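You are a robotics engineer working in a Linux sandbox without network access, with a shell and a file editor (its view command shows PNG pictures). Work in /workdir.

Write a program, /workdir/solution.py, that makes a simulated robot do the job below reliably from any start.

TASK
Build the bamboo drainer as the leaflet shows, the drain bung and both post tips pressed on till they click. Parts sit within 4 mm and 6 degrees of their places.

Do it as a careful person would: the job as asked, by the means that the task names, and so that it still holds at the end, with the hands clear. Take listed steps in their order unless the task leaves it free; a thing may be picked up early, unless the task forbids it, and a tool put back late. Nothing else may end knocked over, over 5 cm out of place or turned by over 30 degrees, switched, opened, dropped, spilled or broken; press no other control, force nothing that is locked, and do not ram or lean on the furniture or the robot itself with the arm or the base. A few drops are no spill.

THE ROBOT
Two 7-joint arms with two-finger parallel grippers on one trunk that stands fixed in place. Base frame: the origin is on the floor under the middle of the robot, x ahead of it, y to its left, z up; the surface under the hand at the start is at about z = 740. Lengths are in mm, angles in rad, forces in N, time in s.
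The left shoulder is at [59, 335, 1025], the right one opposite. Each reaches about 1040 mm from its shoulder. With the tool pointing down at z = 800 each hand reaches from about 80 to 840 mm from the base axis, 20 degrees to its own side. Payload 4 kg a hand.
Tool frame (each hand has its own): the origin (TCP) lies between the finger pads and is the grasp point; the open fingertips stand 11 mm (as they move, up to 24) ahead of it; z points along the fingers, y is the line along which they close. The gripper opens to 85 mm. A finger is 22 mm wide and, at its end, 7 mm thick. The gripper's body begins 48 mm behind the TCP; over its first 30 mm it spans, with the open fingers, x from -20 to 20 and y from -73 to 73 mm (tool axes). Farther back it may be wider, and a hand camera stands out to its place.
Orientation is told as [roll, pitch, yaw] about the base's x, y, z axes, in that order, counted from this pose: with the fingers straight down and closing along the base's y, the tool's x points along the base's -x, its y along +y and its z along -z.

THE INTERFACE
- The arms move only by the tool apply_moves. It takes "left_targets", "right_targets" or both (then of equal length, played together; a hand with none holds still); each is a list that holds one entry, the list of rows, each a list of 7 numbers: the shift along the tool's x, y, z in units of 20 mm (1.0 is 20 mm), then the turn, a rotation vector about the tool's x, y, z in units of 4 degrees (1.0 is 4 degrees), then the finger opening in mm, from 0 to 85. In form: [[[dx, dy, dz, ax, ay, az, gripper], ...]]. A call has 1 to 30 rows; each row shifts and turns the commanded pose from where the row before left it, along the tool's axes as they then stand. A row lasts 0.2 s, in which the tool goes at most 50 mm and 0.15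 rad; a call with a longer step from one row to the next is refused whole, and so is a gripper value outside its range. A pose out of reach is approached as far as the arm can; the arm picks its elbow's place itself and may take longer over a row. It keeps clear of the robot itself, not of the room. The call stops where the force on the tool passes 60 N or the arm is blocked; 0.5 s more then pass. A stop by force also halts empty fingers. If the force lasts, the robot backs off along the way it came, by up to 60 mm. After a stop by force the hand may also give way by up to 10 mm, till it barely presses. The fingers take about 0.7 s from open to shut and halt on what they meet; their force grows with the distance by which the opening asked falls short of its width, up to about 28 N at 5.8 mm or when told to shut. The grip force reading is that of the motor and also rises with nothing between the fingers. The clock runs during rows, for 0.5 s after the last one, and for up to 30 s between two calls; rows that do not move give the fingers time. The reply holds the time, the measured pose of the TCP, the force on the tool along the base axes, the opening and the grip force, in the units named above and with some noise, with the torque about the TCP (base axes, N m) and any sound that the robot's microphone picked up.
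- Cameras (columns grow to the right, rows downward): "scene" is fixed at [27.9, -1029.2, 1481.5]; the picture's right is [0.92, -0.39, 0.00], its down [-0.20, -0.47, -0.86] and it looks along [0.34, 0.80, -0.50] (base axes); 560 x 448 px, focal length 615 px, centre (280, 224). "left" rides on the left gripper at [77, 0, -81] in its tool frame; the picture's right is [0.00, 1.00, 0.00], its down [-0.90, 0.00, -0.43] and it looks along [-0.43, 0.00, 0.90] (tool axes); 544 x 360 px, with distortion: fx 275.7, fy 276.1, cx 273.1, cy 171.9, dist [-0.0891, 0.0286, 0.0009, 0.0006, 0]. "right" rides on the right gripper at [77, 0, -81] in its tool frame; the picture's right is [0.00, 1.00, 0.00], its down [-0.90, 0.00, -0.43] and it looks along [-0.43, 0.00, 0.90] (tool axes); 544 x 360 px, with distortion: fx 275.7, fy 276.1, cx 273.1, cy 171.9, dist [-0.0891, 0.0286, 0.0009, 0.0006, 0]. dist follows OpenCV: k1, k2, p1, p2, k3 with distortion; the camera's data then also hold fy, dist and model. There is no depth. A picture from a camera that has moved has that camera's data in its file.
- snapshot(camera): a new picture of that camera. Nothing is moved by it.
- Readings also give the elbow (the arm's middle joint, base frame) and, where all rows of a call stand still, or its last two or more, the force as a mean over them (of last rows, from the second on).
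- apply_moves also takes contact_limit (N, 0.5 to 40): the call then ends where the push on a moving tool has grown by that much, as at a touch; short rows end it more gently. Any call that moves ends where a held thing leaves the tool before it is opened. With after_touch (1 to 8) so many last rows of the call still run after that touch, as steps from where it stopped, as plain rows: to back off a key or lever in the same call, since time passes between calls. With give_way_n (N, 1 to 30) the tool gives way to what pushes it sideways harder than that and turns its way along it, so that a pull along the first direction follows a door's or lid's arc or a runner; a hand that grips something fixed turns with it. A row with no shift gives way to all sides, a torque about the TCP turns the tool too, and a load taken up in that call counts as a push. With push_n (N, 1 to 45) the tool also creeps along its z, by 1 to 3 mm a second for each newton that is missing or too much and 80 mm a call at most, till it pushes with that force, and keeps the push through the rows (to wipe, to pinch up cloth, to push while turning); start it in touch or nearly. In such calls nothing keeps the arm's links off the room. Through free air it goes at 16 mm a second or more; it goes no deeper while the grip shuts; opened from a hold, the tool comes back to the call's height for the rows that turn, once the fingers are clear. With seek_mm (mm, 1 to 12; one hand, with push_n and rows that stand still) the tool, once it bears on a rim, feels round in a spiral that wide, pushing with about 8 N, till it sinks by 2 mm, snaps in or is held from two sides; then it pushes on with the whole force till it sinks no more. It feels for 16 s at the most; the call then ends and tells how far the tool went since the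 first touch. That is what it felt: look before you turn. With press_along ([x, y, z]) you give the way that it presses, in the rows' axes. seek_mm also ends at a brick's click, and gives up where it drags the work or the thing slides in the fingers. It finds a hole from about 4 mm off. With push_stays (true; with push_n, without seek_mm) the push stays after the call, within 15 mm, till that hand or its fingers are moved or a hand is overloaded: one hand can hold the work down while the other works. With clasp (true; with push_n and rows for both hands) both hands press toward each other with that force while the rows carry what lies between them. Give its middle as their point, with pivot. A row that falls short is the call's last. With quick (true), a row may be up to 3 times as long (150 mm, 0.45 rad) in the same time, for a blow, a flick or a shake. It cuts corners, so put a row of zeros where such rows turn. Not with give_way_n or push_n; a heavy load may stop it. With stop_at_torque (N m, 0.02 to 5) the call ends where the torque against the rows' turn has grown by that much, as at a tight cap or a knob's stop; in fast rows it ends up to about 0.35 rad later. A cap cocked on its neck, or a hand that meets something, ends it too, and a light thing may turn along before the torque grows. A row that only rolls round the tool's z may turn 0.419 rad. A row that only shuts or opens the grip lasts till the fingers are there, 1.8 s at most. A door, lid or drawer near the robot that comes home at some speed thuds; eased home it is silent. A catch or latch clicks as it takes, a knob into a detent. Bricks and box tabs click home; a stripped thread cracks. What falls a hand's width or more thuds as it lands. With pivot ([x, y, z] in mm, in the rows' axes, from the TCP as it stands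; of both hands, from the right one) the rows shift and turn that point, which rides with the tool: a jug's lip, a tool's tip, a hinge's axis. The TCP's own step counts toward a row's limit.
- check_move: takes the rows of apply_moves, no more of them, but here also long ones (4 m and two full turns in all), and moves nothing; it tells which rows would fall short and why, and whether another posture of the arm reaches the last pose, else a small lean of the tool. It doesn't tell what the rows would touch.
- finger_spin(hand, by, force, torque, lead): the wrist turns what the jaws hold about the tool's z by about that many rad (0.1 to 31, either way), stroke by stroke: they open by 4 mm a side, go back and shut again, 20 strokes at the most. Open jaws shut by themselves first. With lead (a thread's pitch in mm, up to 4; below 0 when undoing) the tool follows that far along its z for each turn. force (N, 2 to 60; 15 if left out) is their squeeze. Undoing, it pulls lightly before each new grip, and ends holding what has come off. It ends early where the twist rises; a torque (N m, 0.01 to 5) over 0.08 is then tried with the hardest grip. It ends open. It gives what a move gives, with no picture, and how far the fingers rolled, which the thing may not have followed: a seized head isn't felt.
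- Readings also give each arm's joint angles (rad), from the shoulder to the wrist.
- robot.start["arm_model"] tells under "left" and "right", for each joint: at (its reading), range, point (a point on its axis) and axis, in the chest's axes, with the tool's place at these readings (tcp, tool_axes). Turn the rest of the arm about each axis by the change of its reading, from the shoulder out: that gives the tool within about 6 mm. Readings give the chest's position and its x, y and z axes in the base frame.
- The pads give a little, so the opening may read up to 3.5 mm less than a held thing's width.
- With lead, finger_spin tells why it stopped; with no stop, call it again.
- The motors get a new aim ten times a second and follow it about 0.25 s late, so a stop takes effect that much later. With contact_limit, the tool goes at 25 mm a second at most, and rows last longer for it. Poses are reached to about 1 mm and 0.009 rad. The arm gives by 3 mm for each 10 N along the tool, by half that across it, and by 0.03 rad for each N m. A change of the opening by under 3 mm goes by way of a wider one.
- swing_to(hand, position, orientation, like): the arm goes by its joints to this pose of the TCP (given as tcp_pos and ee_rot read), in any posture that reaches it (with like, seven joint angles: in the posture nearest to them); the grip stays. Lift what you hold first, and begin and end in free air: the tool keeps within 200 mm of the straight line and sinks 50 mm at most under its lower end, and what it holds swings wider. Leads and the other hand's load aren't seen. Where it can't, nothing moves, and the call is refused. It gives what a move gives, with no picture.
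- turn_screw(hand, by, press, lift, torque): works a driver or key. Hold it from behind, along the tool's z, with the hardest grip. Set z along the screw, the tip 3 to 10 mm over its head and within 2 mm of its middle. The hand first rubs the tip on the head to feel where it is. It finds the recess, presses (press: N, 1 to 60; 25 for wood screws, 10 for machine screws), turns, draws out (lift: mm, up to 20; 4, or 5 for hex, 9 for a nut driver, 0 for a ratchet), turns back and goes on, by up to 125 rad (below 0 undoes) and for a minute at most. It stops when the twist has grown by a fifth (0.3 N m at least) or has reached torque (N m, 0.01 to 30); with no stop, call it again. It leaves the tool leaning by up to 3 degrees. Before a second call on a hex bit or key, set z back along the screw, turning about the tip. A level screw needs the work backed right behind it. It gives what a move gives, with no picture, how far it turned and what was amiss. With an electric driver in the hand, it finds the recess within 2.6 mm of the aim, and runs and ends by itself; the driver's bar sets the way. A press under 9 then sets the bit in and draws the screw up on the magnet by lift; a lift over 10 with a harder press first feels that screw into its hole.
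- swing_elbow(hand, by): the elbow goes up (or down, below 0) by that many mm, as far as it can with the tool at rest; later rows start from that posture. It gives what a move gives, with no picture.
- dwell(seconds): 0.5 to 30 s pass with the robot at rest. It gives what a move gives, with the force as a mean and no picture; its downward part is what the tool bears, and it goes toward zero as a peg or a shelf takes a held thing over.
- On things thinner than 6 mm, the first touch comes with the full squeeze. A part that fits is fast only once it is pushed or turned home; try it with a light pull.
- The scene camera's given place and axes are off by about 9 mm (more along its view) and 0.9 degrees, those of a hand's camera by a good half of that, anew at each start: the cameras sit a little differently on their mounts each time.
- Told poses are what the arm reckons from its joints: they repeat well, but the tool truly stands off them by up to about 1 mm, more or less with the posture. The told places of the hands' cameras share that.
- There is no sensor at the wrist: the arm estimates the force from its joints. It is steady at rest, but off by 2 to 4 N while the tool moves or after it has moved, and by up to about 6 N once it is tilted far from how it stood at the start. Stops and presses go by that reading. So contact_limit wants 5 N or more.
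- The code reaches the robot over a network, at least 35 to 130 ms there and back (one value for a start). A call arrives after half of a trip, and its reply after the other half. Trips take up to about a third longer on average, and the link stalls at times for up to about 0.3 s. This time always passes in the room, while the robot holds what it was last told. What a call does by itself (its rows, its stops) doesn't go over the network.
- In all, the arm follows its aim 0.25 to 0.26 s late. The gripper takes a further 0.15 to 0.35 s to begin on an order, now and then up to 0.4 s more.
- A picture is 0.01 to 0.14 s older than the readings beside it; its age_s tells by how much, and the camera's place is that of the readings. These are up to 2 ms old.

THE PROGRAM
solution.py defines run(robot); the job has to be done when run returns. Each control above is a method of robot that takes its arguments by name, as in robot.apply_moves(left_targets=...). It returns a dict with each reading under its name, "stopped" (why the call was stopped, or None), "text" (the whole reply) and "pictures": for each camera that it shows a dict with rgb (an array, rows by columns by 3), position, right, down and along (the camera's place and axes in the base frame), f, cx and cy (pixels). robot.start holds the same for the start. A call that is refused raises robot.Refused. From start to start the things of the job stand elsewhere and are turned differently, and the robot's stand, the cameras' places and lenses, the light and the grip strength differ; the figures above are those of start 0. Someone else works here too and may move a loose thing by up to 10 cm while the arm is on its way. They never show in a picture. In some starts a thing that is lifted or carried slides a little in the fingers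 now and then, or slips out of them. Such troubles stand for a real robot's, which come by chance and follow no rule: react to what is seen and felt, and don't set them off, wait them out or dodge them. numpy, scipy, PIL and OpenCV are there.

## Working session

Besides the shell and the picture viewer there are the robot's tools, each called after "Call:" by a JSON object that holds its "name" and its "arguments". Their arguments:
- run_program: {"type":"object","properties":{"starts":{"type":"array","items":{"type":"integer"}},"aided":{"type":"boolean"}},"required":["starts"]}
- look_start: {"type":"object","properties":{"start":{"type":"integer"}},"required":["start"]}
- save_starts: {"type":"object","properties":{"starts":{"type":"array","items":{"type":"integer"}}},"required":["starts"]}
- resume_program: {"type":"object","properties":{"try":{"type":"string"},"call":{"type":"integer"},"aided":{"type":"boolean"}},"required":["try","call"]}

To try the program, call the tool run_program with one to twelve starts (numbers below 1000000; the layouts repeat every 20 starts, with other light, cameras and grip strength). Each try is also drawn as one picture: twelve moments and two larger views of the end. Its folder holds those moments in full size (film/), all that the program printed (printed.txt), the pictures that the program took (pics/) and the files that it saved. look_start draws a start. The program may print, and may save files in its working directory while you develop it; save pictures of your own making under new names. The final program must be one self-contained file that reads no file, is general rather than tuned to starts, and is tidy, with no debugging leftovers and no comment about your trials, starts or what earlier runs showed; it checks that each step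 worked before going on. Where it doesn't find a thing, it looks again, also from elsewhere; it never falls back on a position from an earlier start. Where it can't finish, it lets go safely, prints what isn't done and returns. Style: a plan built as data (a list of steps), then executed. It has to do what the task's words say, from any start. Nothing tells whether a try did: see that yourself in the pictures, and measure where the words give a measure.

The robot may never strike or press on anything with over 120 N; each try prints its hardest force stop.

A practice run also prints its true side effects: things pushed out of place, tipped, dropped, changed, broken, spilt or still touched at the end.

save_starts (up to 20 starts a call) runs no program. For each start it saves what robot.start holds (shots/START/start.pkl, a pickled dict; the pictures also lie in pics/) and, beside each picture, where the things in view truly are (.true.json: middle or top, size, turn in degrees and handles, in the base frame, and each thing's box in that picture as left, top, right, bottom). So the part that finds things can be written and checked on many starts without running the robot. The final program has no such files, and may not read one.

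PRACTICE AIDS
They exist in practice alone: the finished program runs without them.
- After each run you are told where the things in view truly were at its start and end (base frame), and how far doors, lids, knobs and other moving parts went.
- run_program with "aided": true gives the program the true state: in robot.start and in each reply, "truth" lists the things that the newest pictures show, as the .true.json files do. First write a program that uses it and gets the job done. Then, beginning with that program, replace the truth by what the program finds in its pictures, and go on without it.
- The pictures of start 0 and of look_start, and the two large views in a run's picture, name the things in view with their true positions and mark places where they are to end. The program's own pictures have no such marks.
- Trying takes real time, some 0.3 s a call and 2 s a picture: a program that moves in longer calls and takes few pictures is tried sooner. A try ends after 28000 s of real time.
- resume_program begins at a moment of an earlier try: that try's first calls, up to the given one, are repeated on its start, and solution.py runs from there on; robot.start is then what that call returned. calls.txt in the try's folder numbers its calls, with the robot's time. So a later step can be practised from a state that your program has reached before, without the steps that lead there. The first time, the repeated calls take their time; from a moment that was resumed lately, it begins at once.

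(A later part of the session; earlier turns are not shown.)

View /workdir/tmp/a.png

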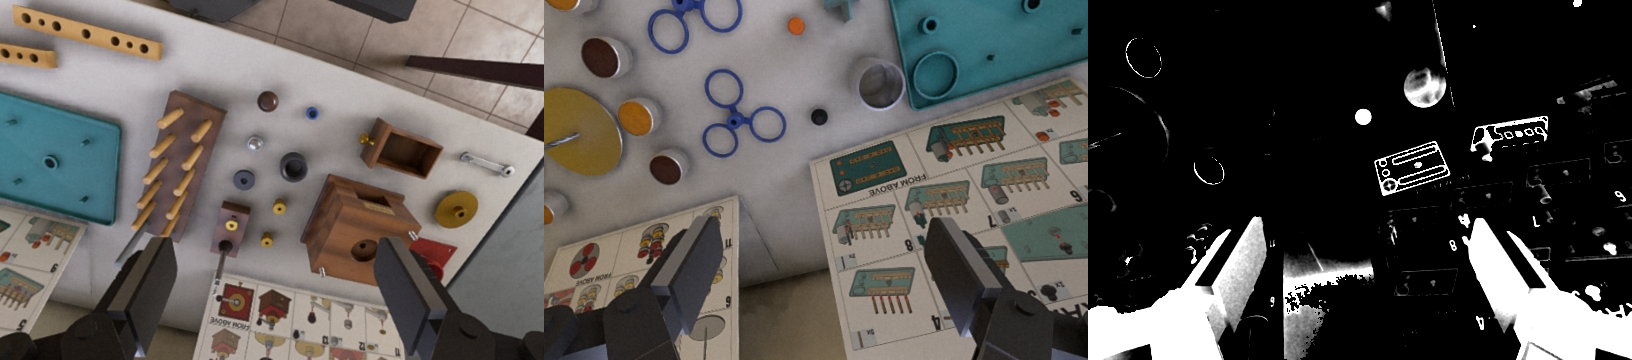

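```bash
cd /workdir && ls && wc -l src/*.py && cat build.py ed.py lg && cat src/a_geom.py src/b_kit.py
```

```text
__pycache__
ba.py
build.py
devlog.py
ed.py
lg
lib0.py
off.py
pics
runs
shots
solution.py
src
start0
t_cal.py
t_dims.py
t_dims2.py
t_find.py
t_held.py
t_par.py
t_plan.py
tmp
util.py
  108 src/a_geom.py
   68 src/b_kit.py
  219 src/c_view.py
  174 src/d_find.py
  117 src/e_arm.py
  107 src/f_plan.py
  380 src/g_job.py
 1173 total
"""build.py [final] [only=regex] [resume=RUN:CALL] [extra=file]"""
import sys, glob, pickle, base64, re
a = dict(x.split('=', 1) if '=' in x else (x, 1) for x in sys.argv[1:])
src = ''.join(open(f).read() for f in sorted(glob.glob('/workdir/src/*.py')))
if 'final' in a:
    src = ''.join(l for l in src.splitlines(True) if not l.rstrip().endswith('# dbg'))
    src = re.sub(r'\n\n\n+( +)', r'\n\n\1', src)
else:
    dev = {k: a[k] for k in ('only',) if k in a}
    if 'resume' in a:
        run, n = a['resume'].split(':'); n = int(n)
        N = pickle.load(open(f'runs/{run}/notes.pkl', 'rb'))
        st = N['cps'].get(n) or [x for x in N['notes'] if x['n'] <= n][-1]['state']
        first = pickle.load(open('shots/0/start.pkl', 'rb'))
        for p in first['pictures'].values(): del p['rgb']
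        dev.update(n=n, state=base64.b64encode(pickle.dumps((st, first))).decode())
    src += f'\n_DEV = {dev!r}\n' + open('devlog.py').read() + (open(a['extra']).read() if 'extra' in a else '')
compile(src, 'solution.py', 'exec')
open('/workdir/solution.py', 'w').write(src); print(len(src.splitlines()), 'lines')
def sub(f,a,b):
    f=__import__('glob').glob('/workdir/src/'+f+'*')[0] if len(f)==1 else f
    s=open(f).read(); assert s.count(a)==1,(f,a,s.count(a)); open(f,'w').write(s.replace(a,b))
#!/usr/bin/env bash
# lg RUNGLOB FROM TO [grep -v pattern]
awk -v a=$2 -v b=$3 '{n=substr($1,2)+0} n>=a&&n<=b' /workdir/runs/$1/log.txt | grep -v "${4:-checkpoint}" | sed 's/  */ /g; s/array//g; s/\[ /[/g; s/ \]/]/g; s/^\[\([0-9]*\) [0-9]*s\]/\1/; s/stopped in //; s/ (right hand)//; s/ (left hand)//' | cut -c1-${W:-220}
"""Builds the bamboo drainer as its leaflet shows.

The hand cameras find the parts by fitting their shapes to the edges in the pictures. Each part is
then picked, measured in the fingers, set into its place by touch, and checked.
Lengths are in mm, angles in rad, forces in N.
"""
import re
from dataclasses import dataclass
from functools import lru_cache
from itertools import product

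import cv2
import numpy as np
from scipy.optimize import least_squares
from scipy.spatial import ConvexHull, cKDTree
from scipy.spatial.transform import Rotation

DEG = np.pi / 180
X, Y, Z = np.eye(3)
TABLE = 740.0


# ---------------------------------------------------------------- geometry

def turn(vector):
    return Rotation.from_rotvec(vector).as_matrix()


def unit(v):
    return v / np.maximum(np.linalg.norm(v, axis=-1, keepdims=True), 1e-9)


def wrap(angle, period=2 * np.pi):
    return (angle + period / 2) % period - period / 2


def flat(v):
    """The length of a vector as seen from above."""
    return float(np.hypot(v[0], v[1]))


class Pose:
    def __init__(self, p=(0, 0, 0), R=np.eye(3)):
        self.p, self.R = np.array(p, float), R

    def __matmul__(self, other):
        return Pose(self(other.p), self.R @ other.R)

    def __call__(self, points):
        return np.asarray(points, float) @ self.R.T + self.p

    def inverse(self):
        return Pose(-self.R.T @ self.p, self.R.T)

    def shifted(self, by):
        return Pose(self.p + by, self.R)

    @property
    def yaw(self):
        return np.arctan2(self.R[1, 0], self.R[0, 0])

    @property
    def tilt(self):
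        return np.arccos(np.clip(self.R[2, 2], -1, 1))


def level(x, y, z, yaw=0.0):
    return Pose((x, y, z), turn(yaw * Z))


def circle(r, z, x=0.0, y=0.0, n=40):
    a = np.linspace(0, 2 * np.pi, n, endpoint=False)
    return np.stack([x + r * np.cos(a), y + r * np.sin(a), np.full(n, float(z))], 1)


def lathe(*profile, x=0.0, y=0.0):
    return np.concatenate([circle(r, z, x, y) for r, z in profile])


def box(xs, ys, zs):
    return np.array(list(product(xs, ys, zs)), float)


def filled(pieces, spacing):
    """Points that fill these convex pieces."""
    clouds = []
    for piece in pieces:
        lines = [np.linspace(a, b, int(np.ceil((b - a) / spacing)) + 1) for a, b in zip(piece.min(0), piece.max(0))]
        grid = np.stack(np.meshgrid(*lines), -1).reshape(-1, 3)
        faces = np.unique(ConvexHull(piece).equations.round(5), axis=0)
        heights = grid @ faces[:, :3].T + faces[:, 3]
        outside = np.maximum(heights.max(1), 0)
        clouds.append((grid - outside[:, None] * faces[heights.argmax(1), :3])[outside < spacing / 2])
    return np.concatenate(clouds)


class Clutter:
    """Things that may be in the way of the hand or of a sight line."""

    def __init__(self, clouds):
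        self.tree = cKDTree(np.concatenate([np.zeros((1, 3))] + clouds), balanced_tree=False)

    def gaps(self, points, limit):
        return np.minimum(self.tree.query(points, distance_upper_bound=limit)[0], limit)

    def hides(self, eye, points):
        trail = points[:, None] + unit(eye - points)[:, None] * np.arange(6, 170, 4.0)[:, None]
        return (self.gaps(trail, 3.2) < 3.2).any(1)


# ---------------------------------------------------------------- the kit

FLOOR = 5.0
DRAIN = (-35.0, 0.0)
RING = (108.0, 56.0)
SOCKETS = [(108.0, -12.0), (108.0, -68.0)]
RAIL_SEATS = [(-35.0, 55.0), (-35.0, -55.0)]
STUD_HOLES = [-60.0, 60.0]
PEG_HOLES = [80.0, 40.0, 0.0, -40.0, -80.0]
RACK_SLOTS = ([("peg", (x, y, 5)) for x in (63, 21, -21, -63, -105) for y in (-22, 22)]
              + [("post", (105, y, 5)) for y in (-22, 22)])


def vane(axis):
    across = np.cross(Z, axis)
    return np.array([s * r * axis + t * across + z * Z
                     for r, z in ((24.5, 0), (24.5, 80), (7, 88)) for s in (-1, 1) for t in (-1.4, 1.4)])


def on_leaflet(ys, heights, depths=(0,)):
    """A patch of the leaning leaflet, whose origin lies under its picture of the drainer from above."""
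    return Pose((-23, 129, 0), turn(30 * DEG * Y))(box(depths, ys, heights))


# A shape is a list of (tone, convex pieces), with its foot at z = 0. The first entry is the thing's
# body; the others are marks on it. The tone tells the inside of the outline from the outside.
SHAPES = {
    "base": [
        ("teal", [np.concatenate([lathe((12, 4), (12, 12), x=x, y=y) for x in (-138, 138) for y in (-88, 88)])]),
        ("dark", [circle(6.25, 26.7, *at) for at in SOCKETS] + [circle(8.4, 11.4, *DRAIN), circle(29.7, 16.6, *RING)]),
        ("light", [circle(10.9, 27, *at) for at in SOCKETS] + [circle(12.8, 11.8, *DRAIN), circle(33, 17, *RING)]),
        ("any", [lathe((3.6, FLOOR), (3.6, 20.5), x=x + along, y=y) for x, y in RAIL_SEATS for along in STUD_HOLES])],
    "rail": [
        ("wood", [box((-97, 97), (-12, 12), (0, 22))]),
        ("dark", [circle(5.95, 22, x) for x in PEG_HOLES] + [circle(4.15, 22, x) for x in STUD_HOLES])],
    "peg": [("wood", [lathe((5, 0), (6, 1), (6, 89), (5, 90))]), ("any", [circle(5.8, 89.3)])],
    "post": [("any", [lathe((5, 0), (6, 1), (6, 124), (5, 125))])],
    "tip": [("orange", [lathe((10.2, 0), (10.9, 0.9), (10.9, 18), (8.8, 20))])],
    "bung": [("dark", [lathe((8, 0), (8, 7)), lathe((13, 7.2), (13, 8.8), (11.5, 10)),
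                       lathe((6.9, 10), (6.9, 24.2), (5.1, 26))])],
    "cup": [("any", [lathe((28.8, 0), (29, 88))]), ("dark", [circle(25.7, 88)]), ("any", [circle(29, 88)])],
    "divider": [("teal", [vane(X), vane(Y), lathe((7.6, 84), (7.6, 106.3), (6, 108))])],
    "rack": [("dark", [box((-127, 127), (-42, 42), (0, 24.5))])],
    "leaflet": [("any", [on_leaflet((-210, 210), (0, 297), (0, 2))]), ("dark", [on_leaflet((-180, -78), (12, 81))])],
}

# Of a divider in its cup, only the top shows.
SEATED = {**SHAPES, "divider": [("any", SHAPES["divider"][0][1][2:] + [
    level(0, 0, 0, yaw)([(r, t, z) for r, z in ((24.5, 80), (7, 88)) for t in (-1.4, 1.4)])
    for yaw in np.r_[0:360:90] * DEG])]}


@lru_cache(None)
def bulk(kind):
    """Points that fill a thing of this kind."""
    pieces = SHAPES[kind][0][1]
    if kind == "base":
        pieces = ([box((-150, 150), (s * 96, s * 100), (FLOOR, 12)) for s in (-1, 1)]
                  + [box((s * 146, s * 150), (-100, 100), (FLOOR, 12)) for s in (-1, 1)]
                  + [lathe((11, FLOOR), (11, 27), x=x, y=y) for x, y in SOCKETS] + SHAPES[kind][3][1])
        return np.concatenate([filled(pieces, 4.0), circle(31.5, 16, *RING), circle(31.5, 11, *RING)])
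    if kind == "leaflet":
        beside = [on_leaflet((210, 600), (0, 297), (0, 2)), on_leaflet((-600, -420), (0, 297), (0, 2))]
        wall = box((152, 156), (-500, 700), (0, 500))
        return np.concatenate([filled(pieces, 4.0), filled(beside + [wall], 10.0)])
    return filled(pieces, 4.0)
```

```bash
cd /workdir && cat src/c_view.py src/d_find.py
```

```text
# ---------------------------------------------------------------- the gripper's shape

def reach_of_fingers(opening):
    """How far the fingertips stand ahead of the TCP."""
    return np.sqrt(57.15 ** 2 - (opening / 2 - 5.2) ** 2) - 33.0


def finger_pieces(opening):
    """The two fingers as convex pieces in the tool frame."""
    w, tip = opening / 2, reach_of_fingers(opening)
    outlines = [(11, [(w, tip), (w + 7, tip), (w + 7, tip - 38), (w, tip - 38)]),
                (8, [(w + 7, tip - 6), (w + 13, tip - 10), (w + 15, tip - 38), (w + 7, tip - 38)]),
                (19.5, [(w + 2, tip - 40), (w + 15, tip - 39), (19, -78), (6, -74)]),
                (14, [(w + 15, tip - 42), (w + 30, tip - 46), (64 + w / 5, -68), (w + 15, -75)])]
    return [np.array([(x, side * y, z) for x in (-half, half) for y, z in outline])
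            for half, outline in outlines for side in (-1, 1)]


# ---------------------------------------------------------------- pictures

TONES = ["teal", "wood", "orange", "dark", "light", "any"]


def sample(image, uv):
    """The image's values at these (column, row) places."""
    spots = uv.reshape(-1, uv.shape[-2], 2).astype(np.float32)
    values = cv2.remap(image, spots, None, cv2.INTER_LINEAR, borderMode=cv2.BORDER_REPLICATE)
    return values.reshape(uv.shape[:-1] + image.shape[2:])


def colour_cast(rgb):
    """The colour that the grey table has in this picture."""
    pixels = rgb[:rgb.shape[0] * 3 // 5].reshape(-1, 3).astype(float)
    top = pixels.max(1)
    grey = pixels[(np.ptp(pixels, axis=1) < 0.25 * top) & (top > 0.55 * np.percentile(top, 90)) & (top < 253)]
    return np.median(grey / grey.mean(1, keepdims=True), axis=0) if len(grey) > 500 else np.ones(3)


class View:
    """A hand camera's picture, with the pose of the tool that took it."""

    def __init__(self, picture, tool, opening, mount, cast):
        self.tool, self.opening = tool, opening
        self.focal = np.array([picture["f"], picture.get("fy", picture["f"])])
        self.centre = np.array([picture["cx"], picture["cy"]])
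        self.dist = np.array(picture.get("dist", np.zeros(5)), float)
        self.rgb = cv2.GaussianBlur((picture["rgb"] / cast).astype(np.float32), (0, 0), 0.6)
        self.size = np.array(self.rgb.shape[1::-1])
        r, g, b = np.moveaxis(self.rgb, 2, 0)
        top = self.rgb.max(2) + 8
        light = np.log((self.rgb.mean(2) + 8) / np.percentile(top, 90)) / 0.2
        tones = [np.clip((np.minimum(g, b) - r - np.maximum(b - 1.3 * g, 0)) / top / 0.22 - 0.2, 0, 1),
                 np.clip((np.minimum(r, g) - b) / top / 0.16 - 0.5, 0, 1),
                 np.clip((r - g) / top / 0.15 - 1.9, 0, 1) * np.clip((g - b) / top / 0.1 - 0.3, 0, 1),
                 -light]
        self.tones = np.stack(tones, 2).astype(np.float32)
        self.remount(mount)

    def remount(self, mount):
        self.camera = self.tool @ mount
        self.fingers = self.cover([self.tool(piece) for piece in finger_pieces(self.opening)], 2)

    def tone(self, name):
        return self.tones[..., TONES.index(name)]

    def slopes(self, points, camera=None):
        local = (camera or self.camera).inverse()(points)
        return local[..., :2] / np.maximum(local[..., 2:], 10)

    def project(self, points, camera=None):
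        x, y = np.moveaxis(np.clip(self.slopes(points, camera), -3, 3), -1, 0)
        k1, k2, p1, p2, k3 = self.dist
        r2 = np.minimum(x * x + y * y, 2.2)
        radial = 1 + r2 * (k1 + r2 * (k2 + r2 * k3))
        bent = [x * radial + 2 * p1 * x * y + p2 * (r2 + 2 * x * x),
                y * radial + p1 * (r2 + 2 * y * y) + 2 * p2 * x * y]
        return np.stack(bent, -1) * self.focal + self.centre

    def on_plane(self, uv, z):
        """Where the sight lines of these pixels meet the level plane at this height."""
        slopes = ((np.asarray(uv, float) - self.centre) / self.focal).reshape(-1, 1, 2)
        slopes = cv2.undistortPoints(slopes, np.eye(3), self.dist)[:, 0]
        rays = np.c_[slopes, np.ones(len(slopes))] @ self.camera.R.T
        return self.camera.p + rays * (z - self.camera.p[2]) / np.minimum(rays[:, 2:], -0.05)

    def cover(self, pieces, margin=0):
        """The mask of the pixels that these convex pieces cover."""
        mask = np.zeros(self.rgb.shape[:2], np.uint8)
        for piece in pieces:
            cv2.fillConvexPoly(mask, cv2.convexHull(np.round(self.project(piece)).astype(np.int32)), 1)
        return cv2.dilate(mask, np.ones((2 * margin + 1, 2 * margin + 1), np.uint8))

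    def shows(self, uv):
        """Which of these pixels lie in the picture and beside the fingers."""
        return ((uv > 3) & (uv < self.size - 4)).all(-1) & (sample(self.fingers, uv) == 0)

    def evidence(self, uv, normals, tones):
        """How much it looks, from 0 to 1, as if outlines of these tones ran through these pixels."""
        inner, outer = uv - 1.5 * normals, uv + 1.5 * normals
        step = sample(self.tones, inner) - sample(self.tones, outer)
        a, b = sample(self.rgb, inner), sample(self.rgb, outer)
        change = np.linalg.norm((a - b) / (a + b + 30), axis=-1, keepdims=True) / 0.12
        steps = np.concatenate([step[..., :3] * 2, step[..., 3:], -step[..., 3:], change], -1)
        chosen = np.broadcast_to(tones, uv.shape[:-1])[..., None]
        return np.clip(np.take_along_axis(steps, chosen, -1)[..., 0], 0, 1)


# ---------------------------------------------------------------- fitting shapes to pictures

def outline(view, shape, pose, clutter=None, spacing=2.5):
    """The visible outline of a shape: its points (own frame), their outward normals (picture) and tones."""
    found = []
    for tone, pieces in shape:
        flats = [(view.slopes(pose(piece)) * view.focal).astype(np.float32) for piece in pieces]
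        hulls = [cv2.convexHull(f, returnPoints=False)[:, 0] for f in flats]
        hulls = [np.append(hull, hull[0]) for hull in hulls]
        for i, piece in enumerate(pieces):
            corners, rim = piece[hulls[i]], flats[i][hulls[i]]
            run = np.r_[0, np.cumsum(np.linalg.norm(np.diff(rim, axis=0), axis=1))]
            at = np.linspace(0, run[-1], int(np.clip(run[-1] / spacing, 12, 240)), endpoint=False)
            behind, points, ahead = (np.stack([np.interp((at + d) % run[-1], run, c) for c in corners.T], 1)
                                     for d in (-0.5, 0, 0.5))
            along = unit(view.project(pose(ahead)) - view.project(pose(behind)))
            keep = view.shows(view.project(pose(points)))
            spots = view.slopes(pose(points)) * view.focal
            for j in set(range(len(pieces))) - {i}:
                other = flats[j][hulls[j]]
                if (other.min(0) < rim.max(0)).all() and (other.max(0) > rim.min(0)).all():
                    outward = unit(np.diff(other, axis=0))[:, ::-1] * (1, -1)
                    keep &= ((spots[:, None] - other[:-1]) * outward).sum(2).max(1) > 0.7
            found.append((points[keep], along[keep, ::-1] * (1, -1), np.full(keep.sum(), TONES.index(tone))))
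    points, normals, tones = (np.concatenate(column) for column in zip(*found))
    keep = ~clutter.hides(view.camera.p, pose(points)) if clutter else slice(None)
    return points[keep], normals[keep], tones[keep]


def nearest_edges(view, uv, normals, tones, width):
    """For each outline pixel: how far along its normal the fitting edge lies, and how clear that is."""
    steps = np.arange(-width - 0.25, width + 0.3, 0.25)
    spots = uv + steps[:, None, None] * normals
    slope = np.linalg.norm(sample(view.rgb, spots + 0.7 * normals) - sample(view.rgb, spots - 0.7 * normals), axis=2)
    slope = cv2.GaussianBlur(slope, (1, 7), 1.5, borderType=cv2.BORDER_REPLICATE)
    before, here, after = slope[:-2], slope[1:-1], slope[2:]
    clear = view.evidence(spots[1:-1], normals, tones) * ((here >= before) & (here > after))
    best = (clear * np.sqrt(here) / (1 + (steps[1:-1, None] / width) ** 2)).argmax(0), np.arange(len(uv))
    peak = 0.125 * (after[best] - before[best]) / np.maximum(2 * here[best] - before[best] - after[best], 1e-3)
    return steps[1:-1][best[0]] + np.clip(peak, -0.125, 0.125), clear[best]


class Match:
    """A shape's outline, tied to the edges near it in one picture."""

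    def __init__(self, view, shape, pose, width, clutter=None):
        self.view = view
        self.points, self.normals, self.tones = outline(view, shape, pose, clutter)
        self.edges, self.clear = np.zeros((0, 2)), np.zeros(0)
        if len(self.points):
            uv = view.project(pose(self.points))
            off, self.clear = nearest_edges(view, uv, self.normals, self.tones, width)
            self.edges = uv + off[:, None] * self.normals

    def misses(self, pose, camera=None):
        return ((self.view.project(pose(self.points), camera) - self.edges) * self.normals).sum(1)

    def hits(self, pose):
        return (np.abs(self.misses(pose)) < 1.0) * np.minimum(2 * self.clear, 1)


def nudged(pose, change, frame):
    """The pose, shifted along and turned about the axes of a frame."""
    return frame @ Pose(change[:3], turn(change[3:])) @ frame.inverse() @ pose


def refine(views, shape, pose, play, frame=None, clutter=None, widths=(3.0, 2.0, 1.5)):
    """Fits a pose to the nearby edges; gives it with the share of the outline that lies on an edge.

    play tells how far it may well shift along, and turn about, the axes of the frame."""
    frame = frame or Pose(pose.p)
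    play = np.array(play, float)
    spread = np.diag(play)[:, play > 0]
    x, fitted = np.zeros(1 + spread.shape[1]), pose
    for width in widths:
        matches = [Match(view, shape, fitted, width, clutter) for view in views]
        count = sum(len(match.points) for match in matches)
        if count < 8:
            return pose, 0.0

        def residuals(x):
            # Neighbouring pixels err alike, and blur makes a whole outline look wider or narrower.
            moved, swell = nudged(pose, spread @ x[1:], frame), 0.4 * x[0]
            misses = np.concatenate([(match.misses(moved) + swell) * match.clear for match in matches])
            softened = np.sign(misses) * width / 4 * np.sqrt(np.log1p((4 * misses / width) ** 2))
            return np.r_[softened / 0.3 * np.sqrt(min(30 * len(views) / count, 1)), x]

        x = least_squares(residuals, x, max_nfev=15, ftol=1e-4).x
        fitted = nudged(pose, spread @ x[1:], frame)
    return fitted, float(np.concatenate([match.hits(fitted) for match in matches]).mean())


def best_of(views, shape, pose, candidates, clutter=None):
    """Of candidate poses near a pose, the one whose outline has the most evidence, and that evidence."""
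    turns, places = np.array([c.R for c in candidates]), np.array([c.p for c in candidates])
    total, count = np.zeros(len(candidates)), 0
    for view in views:
        points, normals, tones = outline(view, shape, pose, clutter, 5.0)
        if len(points):
            uv = view.project(np.einsum("cij,pj->cpi", turns, points) + places[:, None])
            total += (view.evidence(uv, normals, tones) * view.shows(uv)).sum(1)
            count += len(points)
    return candidates[total.argmax()], total.max() / max(count, 8)


def around(pose, radius, step, yaws=(0.0,)):
    """A grid of poses, shifted and turned in the level plane."""
    line = np.arange(-radius, radius + step / 2, step)
    return [Pose(pose.p + (x, y, 0), R) for R in [turn(yaw * Z) @ pose.R for yaw in yaws]
            for x, y in product(line, line) if np.hypot(x, y) <= radius + step / 2]


# ---------------------------------------------------------------- finding things on the table

CELL = 3.0
AREA = np.stack(np.meshgrid(np.arange(150, 880, CELL), np.arange(-620, 620, CELL), [0.0], indexing="ij"), -1)[:, :, 0]
ON_TABLE = (5, 5, 0, 0, 0, 0.2)


def from_above(views, measure, heights):
    """A map of the table: the least that a measure is at these heights over each cell, as a mean of the views."""
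    total, count = 0.0, 0.3
    for view in views:
        image = measure(view).astype(np.float32)
        spots = [view.project(AREA + (TABLE + height) * Z) for height in heights]
        seen = np.all([view.shows(uv) for uv in spots], 0)
        total, count = total + seen * np.min([sample(image, uv) for uv in spots], 0), count + seen
    return (total / count).astype(np.float32)


def likely_places(layers, yaws, count, apart=24):
    """The poses at which a pattern fits best. Each of its layers is (map, points, weight)."""
    scores = []
    for yaw in yaws:
        scores.append(0)
        for chart, points, weight in layers:
            cells = np.round(level(0, 0, 0, yaw)(points)[:, :2] / CELL).astype(int)
            half = np.abs(cells).max()
            kernel = np.zeros((2 * half + 1, 2 * half + 1), np.float32)
            np.add.at(kernel, tuple((cells + half).T), weight / len(points))
            scores[-1] = scores[-1] + cv2.filter2D(chart, -1, kernel, borderType=cv2.BORDER_CONSTANT)
    best, which, found = np.max(scores, 0), np.argmax(scores, 0), []
    while len(found) < count and best.max() > 0.25:
        cell = np.unravel_index(best.argmax(), best.shape)
        found.append(level(*AREA[cell][:2], TABLE, yaws[which[cell]]))
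        best[np.linalg.norm(AREA - AREA[cell], axis=2) < apart] = 0
    return found


def rings(*radii):
    return lathe(*[(r, 0) for r in radii])


def frame_of(length, width):
    """Points along the sides of a rectangle."""
    return np.r_[box(np.linspace(-length / 2, length / 2, 15), (-width / 2, width / 2), [0]),
                 box((-length / 2, length / 2), np.linspace(-width / 2, width / 2, 9), [0])]


def guess_base(views):
    teal = from_above(views, lambda v: v.tone("teal"), [8])
    places = likely_places([(teal, frame_of(290, 190), 1), (teal, frame_of(310, 210), -1)], np.r_[0:180:2] * DEG, 1)
    return [[place, place @ level(0, 0, 0, np.pi)] for place in places]


def guess_rail(views):
    wood = from_above(views, lambda v: v.tone("wood") * np.clip(5 - v.tone("dark"), 0, 1), [22])
    holes = box(PEG_HOLES + STUD_HOLES, [0], [0])
    layers = [(wood, frame_of(186, 18), 1), (wood, frame_of(206, 48), -0.7), (wood, holes, -0.5)]
    return [[place] for place in likely_places(layers, np.r_[0:180:2] * DEG, 8, 22)]


def guess_tip(views):
    orange = from_above(views, lambda v: v.tone("orange"), [3, 18])
    return [[place] for place in likely_places([(orange, rings(3, 8), 1), (orange, rings(18), -1)], [0], 5)]


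def blackness(view):
    return np.clip((view.tone("dark") - 3) / 2, 0, 1) * (np.ptp(view.rgb, axis=2) < 0.2 * view.rgb.max(2) + 8)


def guess_bung(views):
    black = from_above(views, blackness, [10, 22])
    return [[place] for place in likely_places([(black, rings(3, 8), 1), (black, rings(20), -2)], [0], 6)]


def guess_cup(views):
    def edges(view):
        return np.clip(cv2.morphologyEx(view.tone("dark"), cv2.MORPH_GRADIENT, np.ones((3, 3))) / 2, 0, 1)

    rim = from_above(views, edges, [88])
    return [[place] for place in likely_places([(rim, rings(26.5), 1.5), (rim, rings(12, 18, 38), -1.5)], [0], 6)]


def guess_divider(views):
    teal = from_above(views, lambda v: v.tone("teal"), [5, 35, 70, 100])
    places = likely_places([(teal, rings(0, 5), 1), (teal, rings(34), -1)], [0], 3)
    return [[place @ level(0, 0, 0, yaw) for yaw in np.r_[0:90:10] * DEG] for place in places]


def guess_leaflet(views):
    green = from_above(views, lambda v: (v.rgb[..., 1] > v.rgb[..., 0]) & (v.tone("dark") > 2), [40])
    places = likely_places([(green, frame_of(45, 92), 1), (green, frame_of(100, 120), -1)], [0], 5, 40)
    return [[place @ level(x, 0, 0, yaw) for yaw in np.r_[-12:13:3] * DEG for x in (-10, 10)] for place in places]


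GUESSES = {"base": guess_base, "rail": guess_rail, "tip": guess_tip, "bung": guess_bung, "cup": guess_cup,
           "divider": guess_divider, "leaflet": guess_leaflet}


def find_standing(kind, views, clutter=None):
    """The things of this kind that stand on the table, as (pose, quality), the clearest first."""
    found = []
    for guesses in GUESSES[kind](views):
        tried = [best_of(views, SHAPES[kind], guess, around(guess, 9, 3)) for guess in guesses]
        found.append(refine(views, SHAPES[kind], max(tried, key=lambda hit: hit[1])[0], ON_TABLE, None, clutter))
    found.sort(key=lambda hit: -hit[1])
    return [(pose, quality) for i, (pose, quality) in enumerate(found)
            if Clutter([other(bulk(kind)) for other, _ in found[:i]]).gaps(pose(10 * Z), 6) == 6]


def find_rack(views, slots):
    """The poses that the rack may have, given the slots that are filled, as (pose, quality)."""
    def brownness(view):
        return view.rgb[..., 0] > np.maximum(1.15 * view.rgb[..., 1], 1.2 * view.rgb[..., 2])

    brown = from_above(views, brownness, [25])
    wood = cv2.blur(from_above(views, lambda v: v.tone("wood"), [35, 60, 88]), (3, 3))
    layers = [(brown, frame_of(238, 72), 1), (brown, frame_of(272, 104), -1)]
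    layers += [(wood, [at], 0.1) for kind, at in slots if kind == "peg"]
    shape = SHAPES["rack"] + [(SHAPES[kind][0][0], [np.maximum(SHAPES[kind][0][1][0], (-9, -9, 20)) + at])
                              for kind, at in slots]
    found = []
    for place in likely_places(layers, np.r_[0:360:4] * DEG, 1):
        for guess in (place, place @ level(0, 0, 0, np.pi)):
            pose, _ = best_of(views, shape, guess, around(guess, 8, 2, np.r_[-3:4] * DEG))
            found.append(refine(views, shape, pose, ON_TABLE))
    return sorted(found, key=lambda hit: -hit[1])


# ---------------------------------------------------------------- where a camera sits on its hand

def pad_faces(opening):
    tip = reach_of_fingers(opening) + 0.7
    rim = [(11.2, tip - 38.7), (11.2, tip - 4), (10, tip - 1.2), (7.2, tip)]
    return [("dark", [np.array([(s * x, side * (opening / 2 + 0.3), z) for x, z in rim for s in (-1, 1)])])
            for side in (-1, 1)]


def mount_from_pads(views, mount, shifts, play):
    """The camera's mount, shifted so that the finger pads lie where the pictures show them."""
    for view in views:
        view.camera, view.fingers = mount, np.zeros_like(view.fingers)
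    pads = pad_faces(views[0].opening)
    shift, _ = best_of(views, pads, Pose(), [Pose(mount.R @ shift) for shift in shifts])
    return mount.shifted(-refine(views, pads, shift, play)[0].p)


def rough_mount(views, mount):
    across, along = np.arange(-14.4, 14.5, 1.2), np.arange(-24, 24.1, 2)
    return mount_from_pads(views, mount, product(across, across, along), (3, 3, 3, 0, 0, 0))


def calibrate(views, things, mount):
    """Fits the camera's mount together with the poses of things on the table, given as (shape, pose)."""
    shapes, poses = zip(*things)
    for width in (5.0, 3.0, 2.0, 1.5):
        for view in views:
            view.remount(mount)
        marks = [(i, Match(view, shapes[i], pose, width)) for view in views for i, pose in enumerate(poses)]

        def unpack(x):
            return (Pose(mount.p + (x[0], x[1], 0), mount.R @ turn(x[3:6] / 100)),
                    [level(*(pose.p + (dx, dy, x[2])), pose.yaw + yaw / 100)
                     for pose, (dx, dy, yaw) in zip(poses, x[6:].reshape(-1, 3))])

        def residuals(x):
            seat, moved = unpack(x)
            return np.concatenate([m.misses(moved[i], m.view.tool @ seat) * m.clear for i, m in marks] + [x / 20])

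        start = np.zeros(6 + 3 * len(poses))
        mount, poses = unpack(least_squares(residuals, start, loss="cauchy", f_scale=width / 4, max_nfev=12).x)
    raised = mount_from_pads(views[::2], mount, [(0, 0, 0)], (0, 0, 3, 0, 0, 0))
    return raised, [pose.shifted((mount.p - raised.p) * Z) for pose in poses]
```

```bash
cd /workdir && cat src/e_arm.py src/f_plan.py
```

```text
# ---------------------------------------------------------------- the arms

DOWN = np.diag([-1.0, 1.0, -1.0])
TOUCH = 7.0


class Trouble(Exception):
    """Something did not go as it should."""


def facing(yaw, lean=0.0):
    """The axes of a tool that points down, leaning about the line along which it closes."""
    return turn(yaw * Z) @ turn(lean * Y) @ DOWN


class Arm:
    def __init__(self, robot, name):
        self.robot, self.name, self.reply = robot, name, robot.start
        self.side = 1 if name == "left" else -1
        self.shoulder = np.add(robot.start["chest position"], robot.start["arm_model"][name]["point"][1])
        self.offset = np.zeros(3)
        self.asked, self.clicks = 85.0, 0
        picture = robot.start["pictures"][name]
        axes = np.array([picture[axis] for axis in ("right", "down", "along")]).T
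        self.mount = self.pose.inverse() @ Pose(picture["position"], Rotation.from_matrix(axes).as_matrix())
        self.cast = colour_cast(picture["rgb"])

    def reading(self, name):
        return np.array(self.reply[f"{self.name}_{name}"], float)

    @property
    def pose(self):
        axes = Rotation.from_euler("xyz", self.reading("ee_rot")).as_matrix() @ DOWN
        return Pose(self.reading("tcp_pos") + self.offset, axes)

    @property
    def opening(self):
        return float(self.reading("opening"))

    def wrist(self, pose):
        return pose((0, 0, -310)) - self.shoulder

    def bearing(self, pose):
        return np.arctan2(*self.wrist(pose)[1::-1])

    def middle_yaw(self, pose):
        """The tool's yaw at which the last joint is in the middle of its range."""
        return self.bearing(pose) + self.side * 160 * DEG

    def angles(self, pose, last_joint=0.0):
        """Roll, pitch and yaw, with as many full turns in the yaw as fit the last joint."""
        roll, pitch, yaw = Rotation.from_matrix(pose.R @ DOWN).as_euler("xyz")
        near = self.middle_yaw(pose) - self.side * last_joint
        return np.array([roll, pitch, near + wrap(yaw - near)])

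    def strain(self, pose):
        """How awkward a pose is: under 1 is easy, over 10 is at the arm's limits."""
        span = np.linalg.norm(self.wrist(pose))
        twist = self.side * (self.angles(pose)[2] - self.middle_yaw(pose)) / DEG
        return (max(285 - span, span - 690, 0) / 12) ** 2 + (max(abs(twist) - 150, 0) / 7) ** 2 + abs(twist + 100) / 150

    def way(self, goal, pace):
        """The poses from here to a goal, this far apart at most."""
        start = self.pose
        begin, end = self.angles(start, self.reading("joint angles")[6]), self.angles(goal)
        count = 1 + int(max(np.linalg.norm(goal.p - start.p) / pace, np.abs(end - begin).sum() / 0.14))
        return [Pose(start.p + share * (goal.p - start.p),
                     Rotation.from_euler("xyz", begin + share * (end - begin)).as_matrix() @ DOWN)
                for share in np.linspace(0, 1, count + 1)]

    def play(self, rows, **options):
        """Sends rows of shifts and turns; gives the reason of a stop, if there was one."""
        rows = [[*map(float, row), self.asked] for row in rows]
        for first in range(0, len(rows), 30):
            self.reply = self.robot.apply_moves(**{f"{self.name}_targets": [rows[first:first + 30]]}, **options)
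            self.clicks += bool(re.search(r"heard:.*(snap|click)", self.reply["text"]))
            if extra(self.reply): dbg("   reply:", extra(self.reply))  # dbg
            if self.reply["stopped"]:
                return self.reply["stopped"]
        return None

    def move(self, goal, pace=40.0, **options):
        way = self.way(goal, pace)
        steps = [here.inverse() @ there for here, there in zip(way, way[1:])]
        rows = [np.r_[step.p / 20, Rotation.from_matrix(step.R).as_rotvec() / (4 * DEG)] for step in steps]
        return self.play(rows, **options)

    def go(self, goal, pace=40.0, **options):
        """Moves through what should be free air."""
        stop = self.move(goal, pace, **options)
        if stop or np.linalg.norm(self.pose.p - goal.p) > 15:
            raise Trouble(f"the {self.name} hand did not arrive ({(stop or 'out of reach').split(';')[0]})")

    def grip(self, opening):
        self.asked = float(min(opening, 85))
        self.play([np.zeros(6)] * 2)

    def press(self, force, **options):
        """Pushes down for a moment and eases off again."""
        along = [float(value) for value in self.pose.R.T @ -Z]
        self.play([np.zeros(6)] * 8, push_n=force, press_along=along, **options)
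        dbg("   pressed", self.pose.p, self.reading("contact_force"))  # dbg
        self.ease()

    def ease(self):
        """Takes back the arm's spring, till the tool hardly presses down."""
        for _ in range(4):
            push = self.reading("contact_force")[2]
            if push < 5:
                break
            self.move(self.pose.shifted(0.5 * push * Z), 5)

    def look(self):
        picture = self.robot.snapshot(camera=self.name)["pictures"][self.name]
        return View(picture, self.pose, self.opening, self.mount, self.cast)


# ---------------------------------------------------------------- the plan

@dataclass(frozen=True)
class Part:
    """How a kind of part is held and fitted. Heights count from its foot."""
    width: float            # between the pads
    low: float              # the height of the fingertips
    top: float
    depth: float            # how far it goes into, or over, what takes it
    clicks: bool = False
    period: float = 0.0     # the turn after which it looks the same; 0 if it is round


PARTS = {
    "bung": Part(14, 13, 26, depth=7, clicks=True),
    "rail": Part(24, 5, 22, depth=16, period=np.pi),
    "peg": Part(12, 60, 90, depth=22),
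    "cup": Part(58.6, 59, 88, depth=12),
    "divider": Part(15, 90, 108, depth=84, period=np.pi / 2),
    "post": Part(12, 95, 125, depth=22),
    "tip": Part(22, 4, 20, depth=12, clicks=True),
}


@dataclass(frozen=True)
class Step:
    """Set a part of this kind on its host, with its foot at this place in the host's frame."""
    name: str
    kind: str
    host: str
    seat: tuple


RAILS = ["cup-side rail", "other rail"]
PLAN = [
    Step("drain bung", "bung", "base", (*DRAIN, FLOOR)),
    *[Step(rail, "rail", "base", (*at, FLOOR)) for rail, at in zip(RAILS, RAIL_SEATS)],
    *[Step(f"peg {i} of the {rail}", "peg", rail, (x, 0, 0)) for rail in RAILS for i, x in enumerate(PEG_HOLES, 1)],
    Step("cup", "cup", "base", (*RING, FLOOR)),
    Step("divider", "divider", "cup", (0, 0, 4)),
    *[Step(f"post {i}", "post", "base", (*at, FLOOR)) for i, at in enumerate(SOCKETS, 1)],
    *[Step(f"tip of post {i}", "tip", f"post {i}", (0, 0, 113)) for i in (1, 2)],
]


# ---------------------------------------------------------------- choosing how to hold a part

def opening_for(kind):
    return min(PARTS[kind].width + 16, 85)


@lru_cache(None)
def hand_body(opening):
    """Points that fill the fingers, and points that fill the palm, the wrist and the camera."""
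    rest = [box((-20, 20), (-38, 38), (-78, -48)), lathe((42, -78), (48, -190), (48, -310)),
            box((35, 108), (-24, 24), (-115, -68))]
    return filled(finger_pieces(opening), 8.0), filled(rest, 14.0)


def crowding(tool, opening, clutter):
    """How little room the hand has: 0 is plenty, 30 is a touch."""
    fingers, rest = hand_body(opening)
    rooms = clutter.gaps(tool(fingers), 15).min() / 15, clutter.gaps(tool(rest), 26).min() / 26
    return sum(30 * (1 - room) ** 3 for room in rooms)


def grasps(kind):
    """The ways to hold a part, as (cost, the tool's pose in the part's frame), the plainest first."""
    part, found = PARTS[kind], []
    middle = (part.low + part.top) / 2
    twists = np.r_[0:90:15] * DEG if kind == "divider" else [np.pi / 2 * (kind != "rail")]
    offsets = (0, -20, 20, -40, 40, -60, 60) if kind == "rail" else [0]
    for lean, twist, offset in product(np.r_[-21:22:7] * DEG, twists, offsets):
        pads = Pose((offset, 0, middle + 9 * abs(lean)), facing(twist, lean))
        tool = pads @ Pose((0, 0, middle - part.low - reach_of_fingers(part.width)))
        found.append((12 * abs(lean) + abs(offset) / 30, tool))
    return sorted(found, key=lambda grasp: grasp[0])


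def easiest_turn(arm, kind, pose, grasp, clutter, limit=np.inf):
    """Of the poses in which a part looks the same, the one that suits this grasp best, as (cost, pose)."""
    options = [pose @ level(0, 0, 0, yaw) for yaw in np.arange(0, 6.28, PARTS[kind].period or 15 * DEG)]
    strains = [max(arm.strain((option @ grasp).shifted(rise * Z)) for rise in (0, 110)) for option in options]
    best = (limit, pose)
    for i in np.argsort(strains):
        if strains[i] < best[0]:
            tool = options[i] @ grasp
            hidden = clutter.hides(tool(arm.mount.p) + 40 * Z, pose(circle(8, PARTS[kind].depth + 8, n=6))).mean()
            cost = strains[i] + crowding(tool, opening_for(kind), clutter) + 2 * hidden
            best = min(best, (cost, options[i]), key=lambda option: option[0])
    return best


def choose_grasp(arms, kind, pose, seat, clutter):
    """The arm and the tool's pose with which a part is best taken from its pose to its seat."""
    lowest, choice = np.inf, None
    for (cost, grasp), arm in product(grasps(kind), arms):
        cost += 0.3 * arms.index(arm)
        if cost < lowest:
            taking, turned = easiest_turn(arm, kind, pose, grasp, clutter, lowest - cost)
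            cost += taking + easiest_turn(arm, kind, seat, grasp, clutter, lowest - cost - taking + 0.01)[0]
            if cost < lowest:
                lowest, choice = cost, (arm, turned @ grasp)
    dbg("  grasp", kind, choice[0].name, lowest, choice[1].p, choice[0].angles(choice[1]) / DEG)  # dbg
    return choice
```

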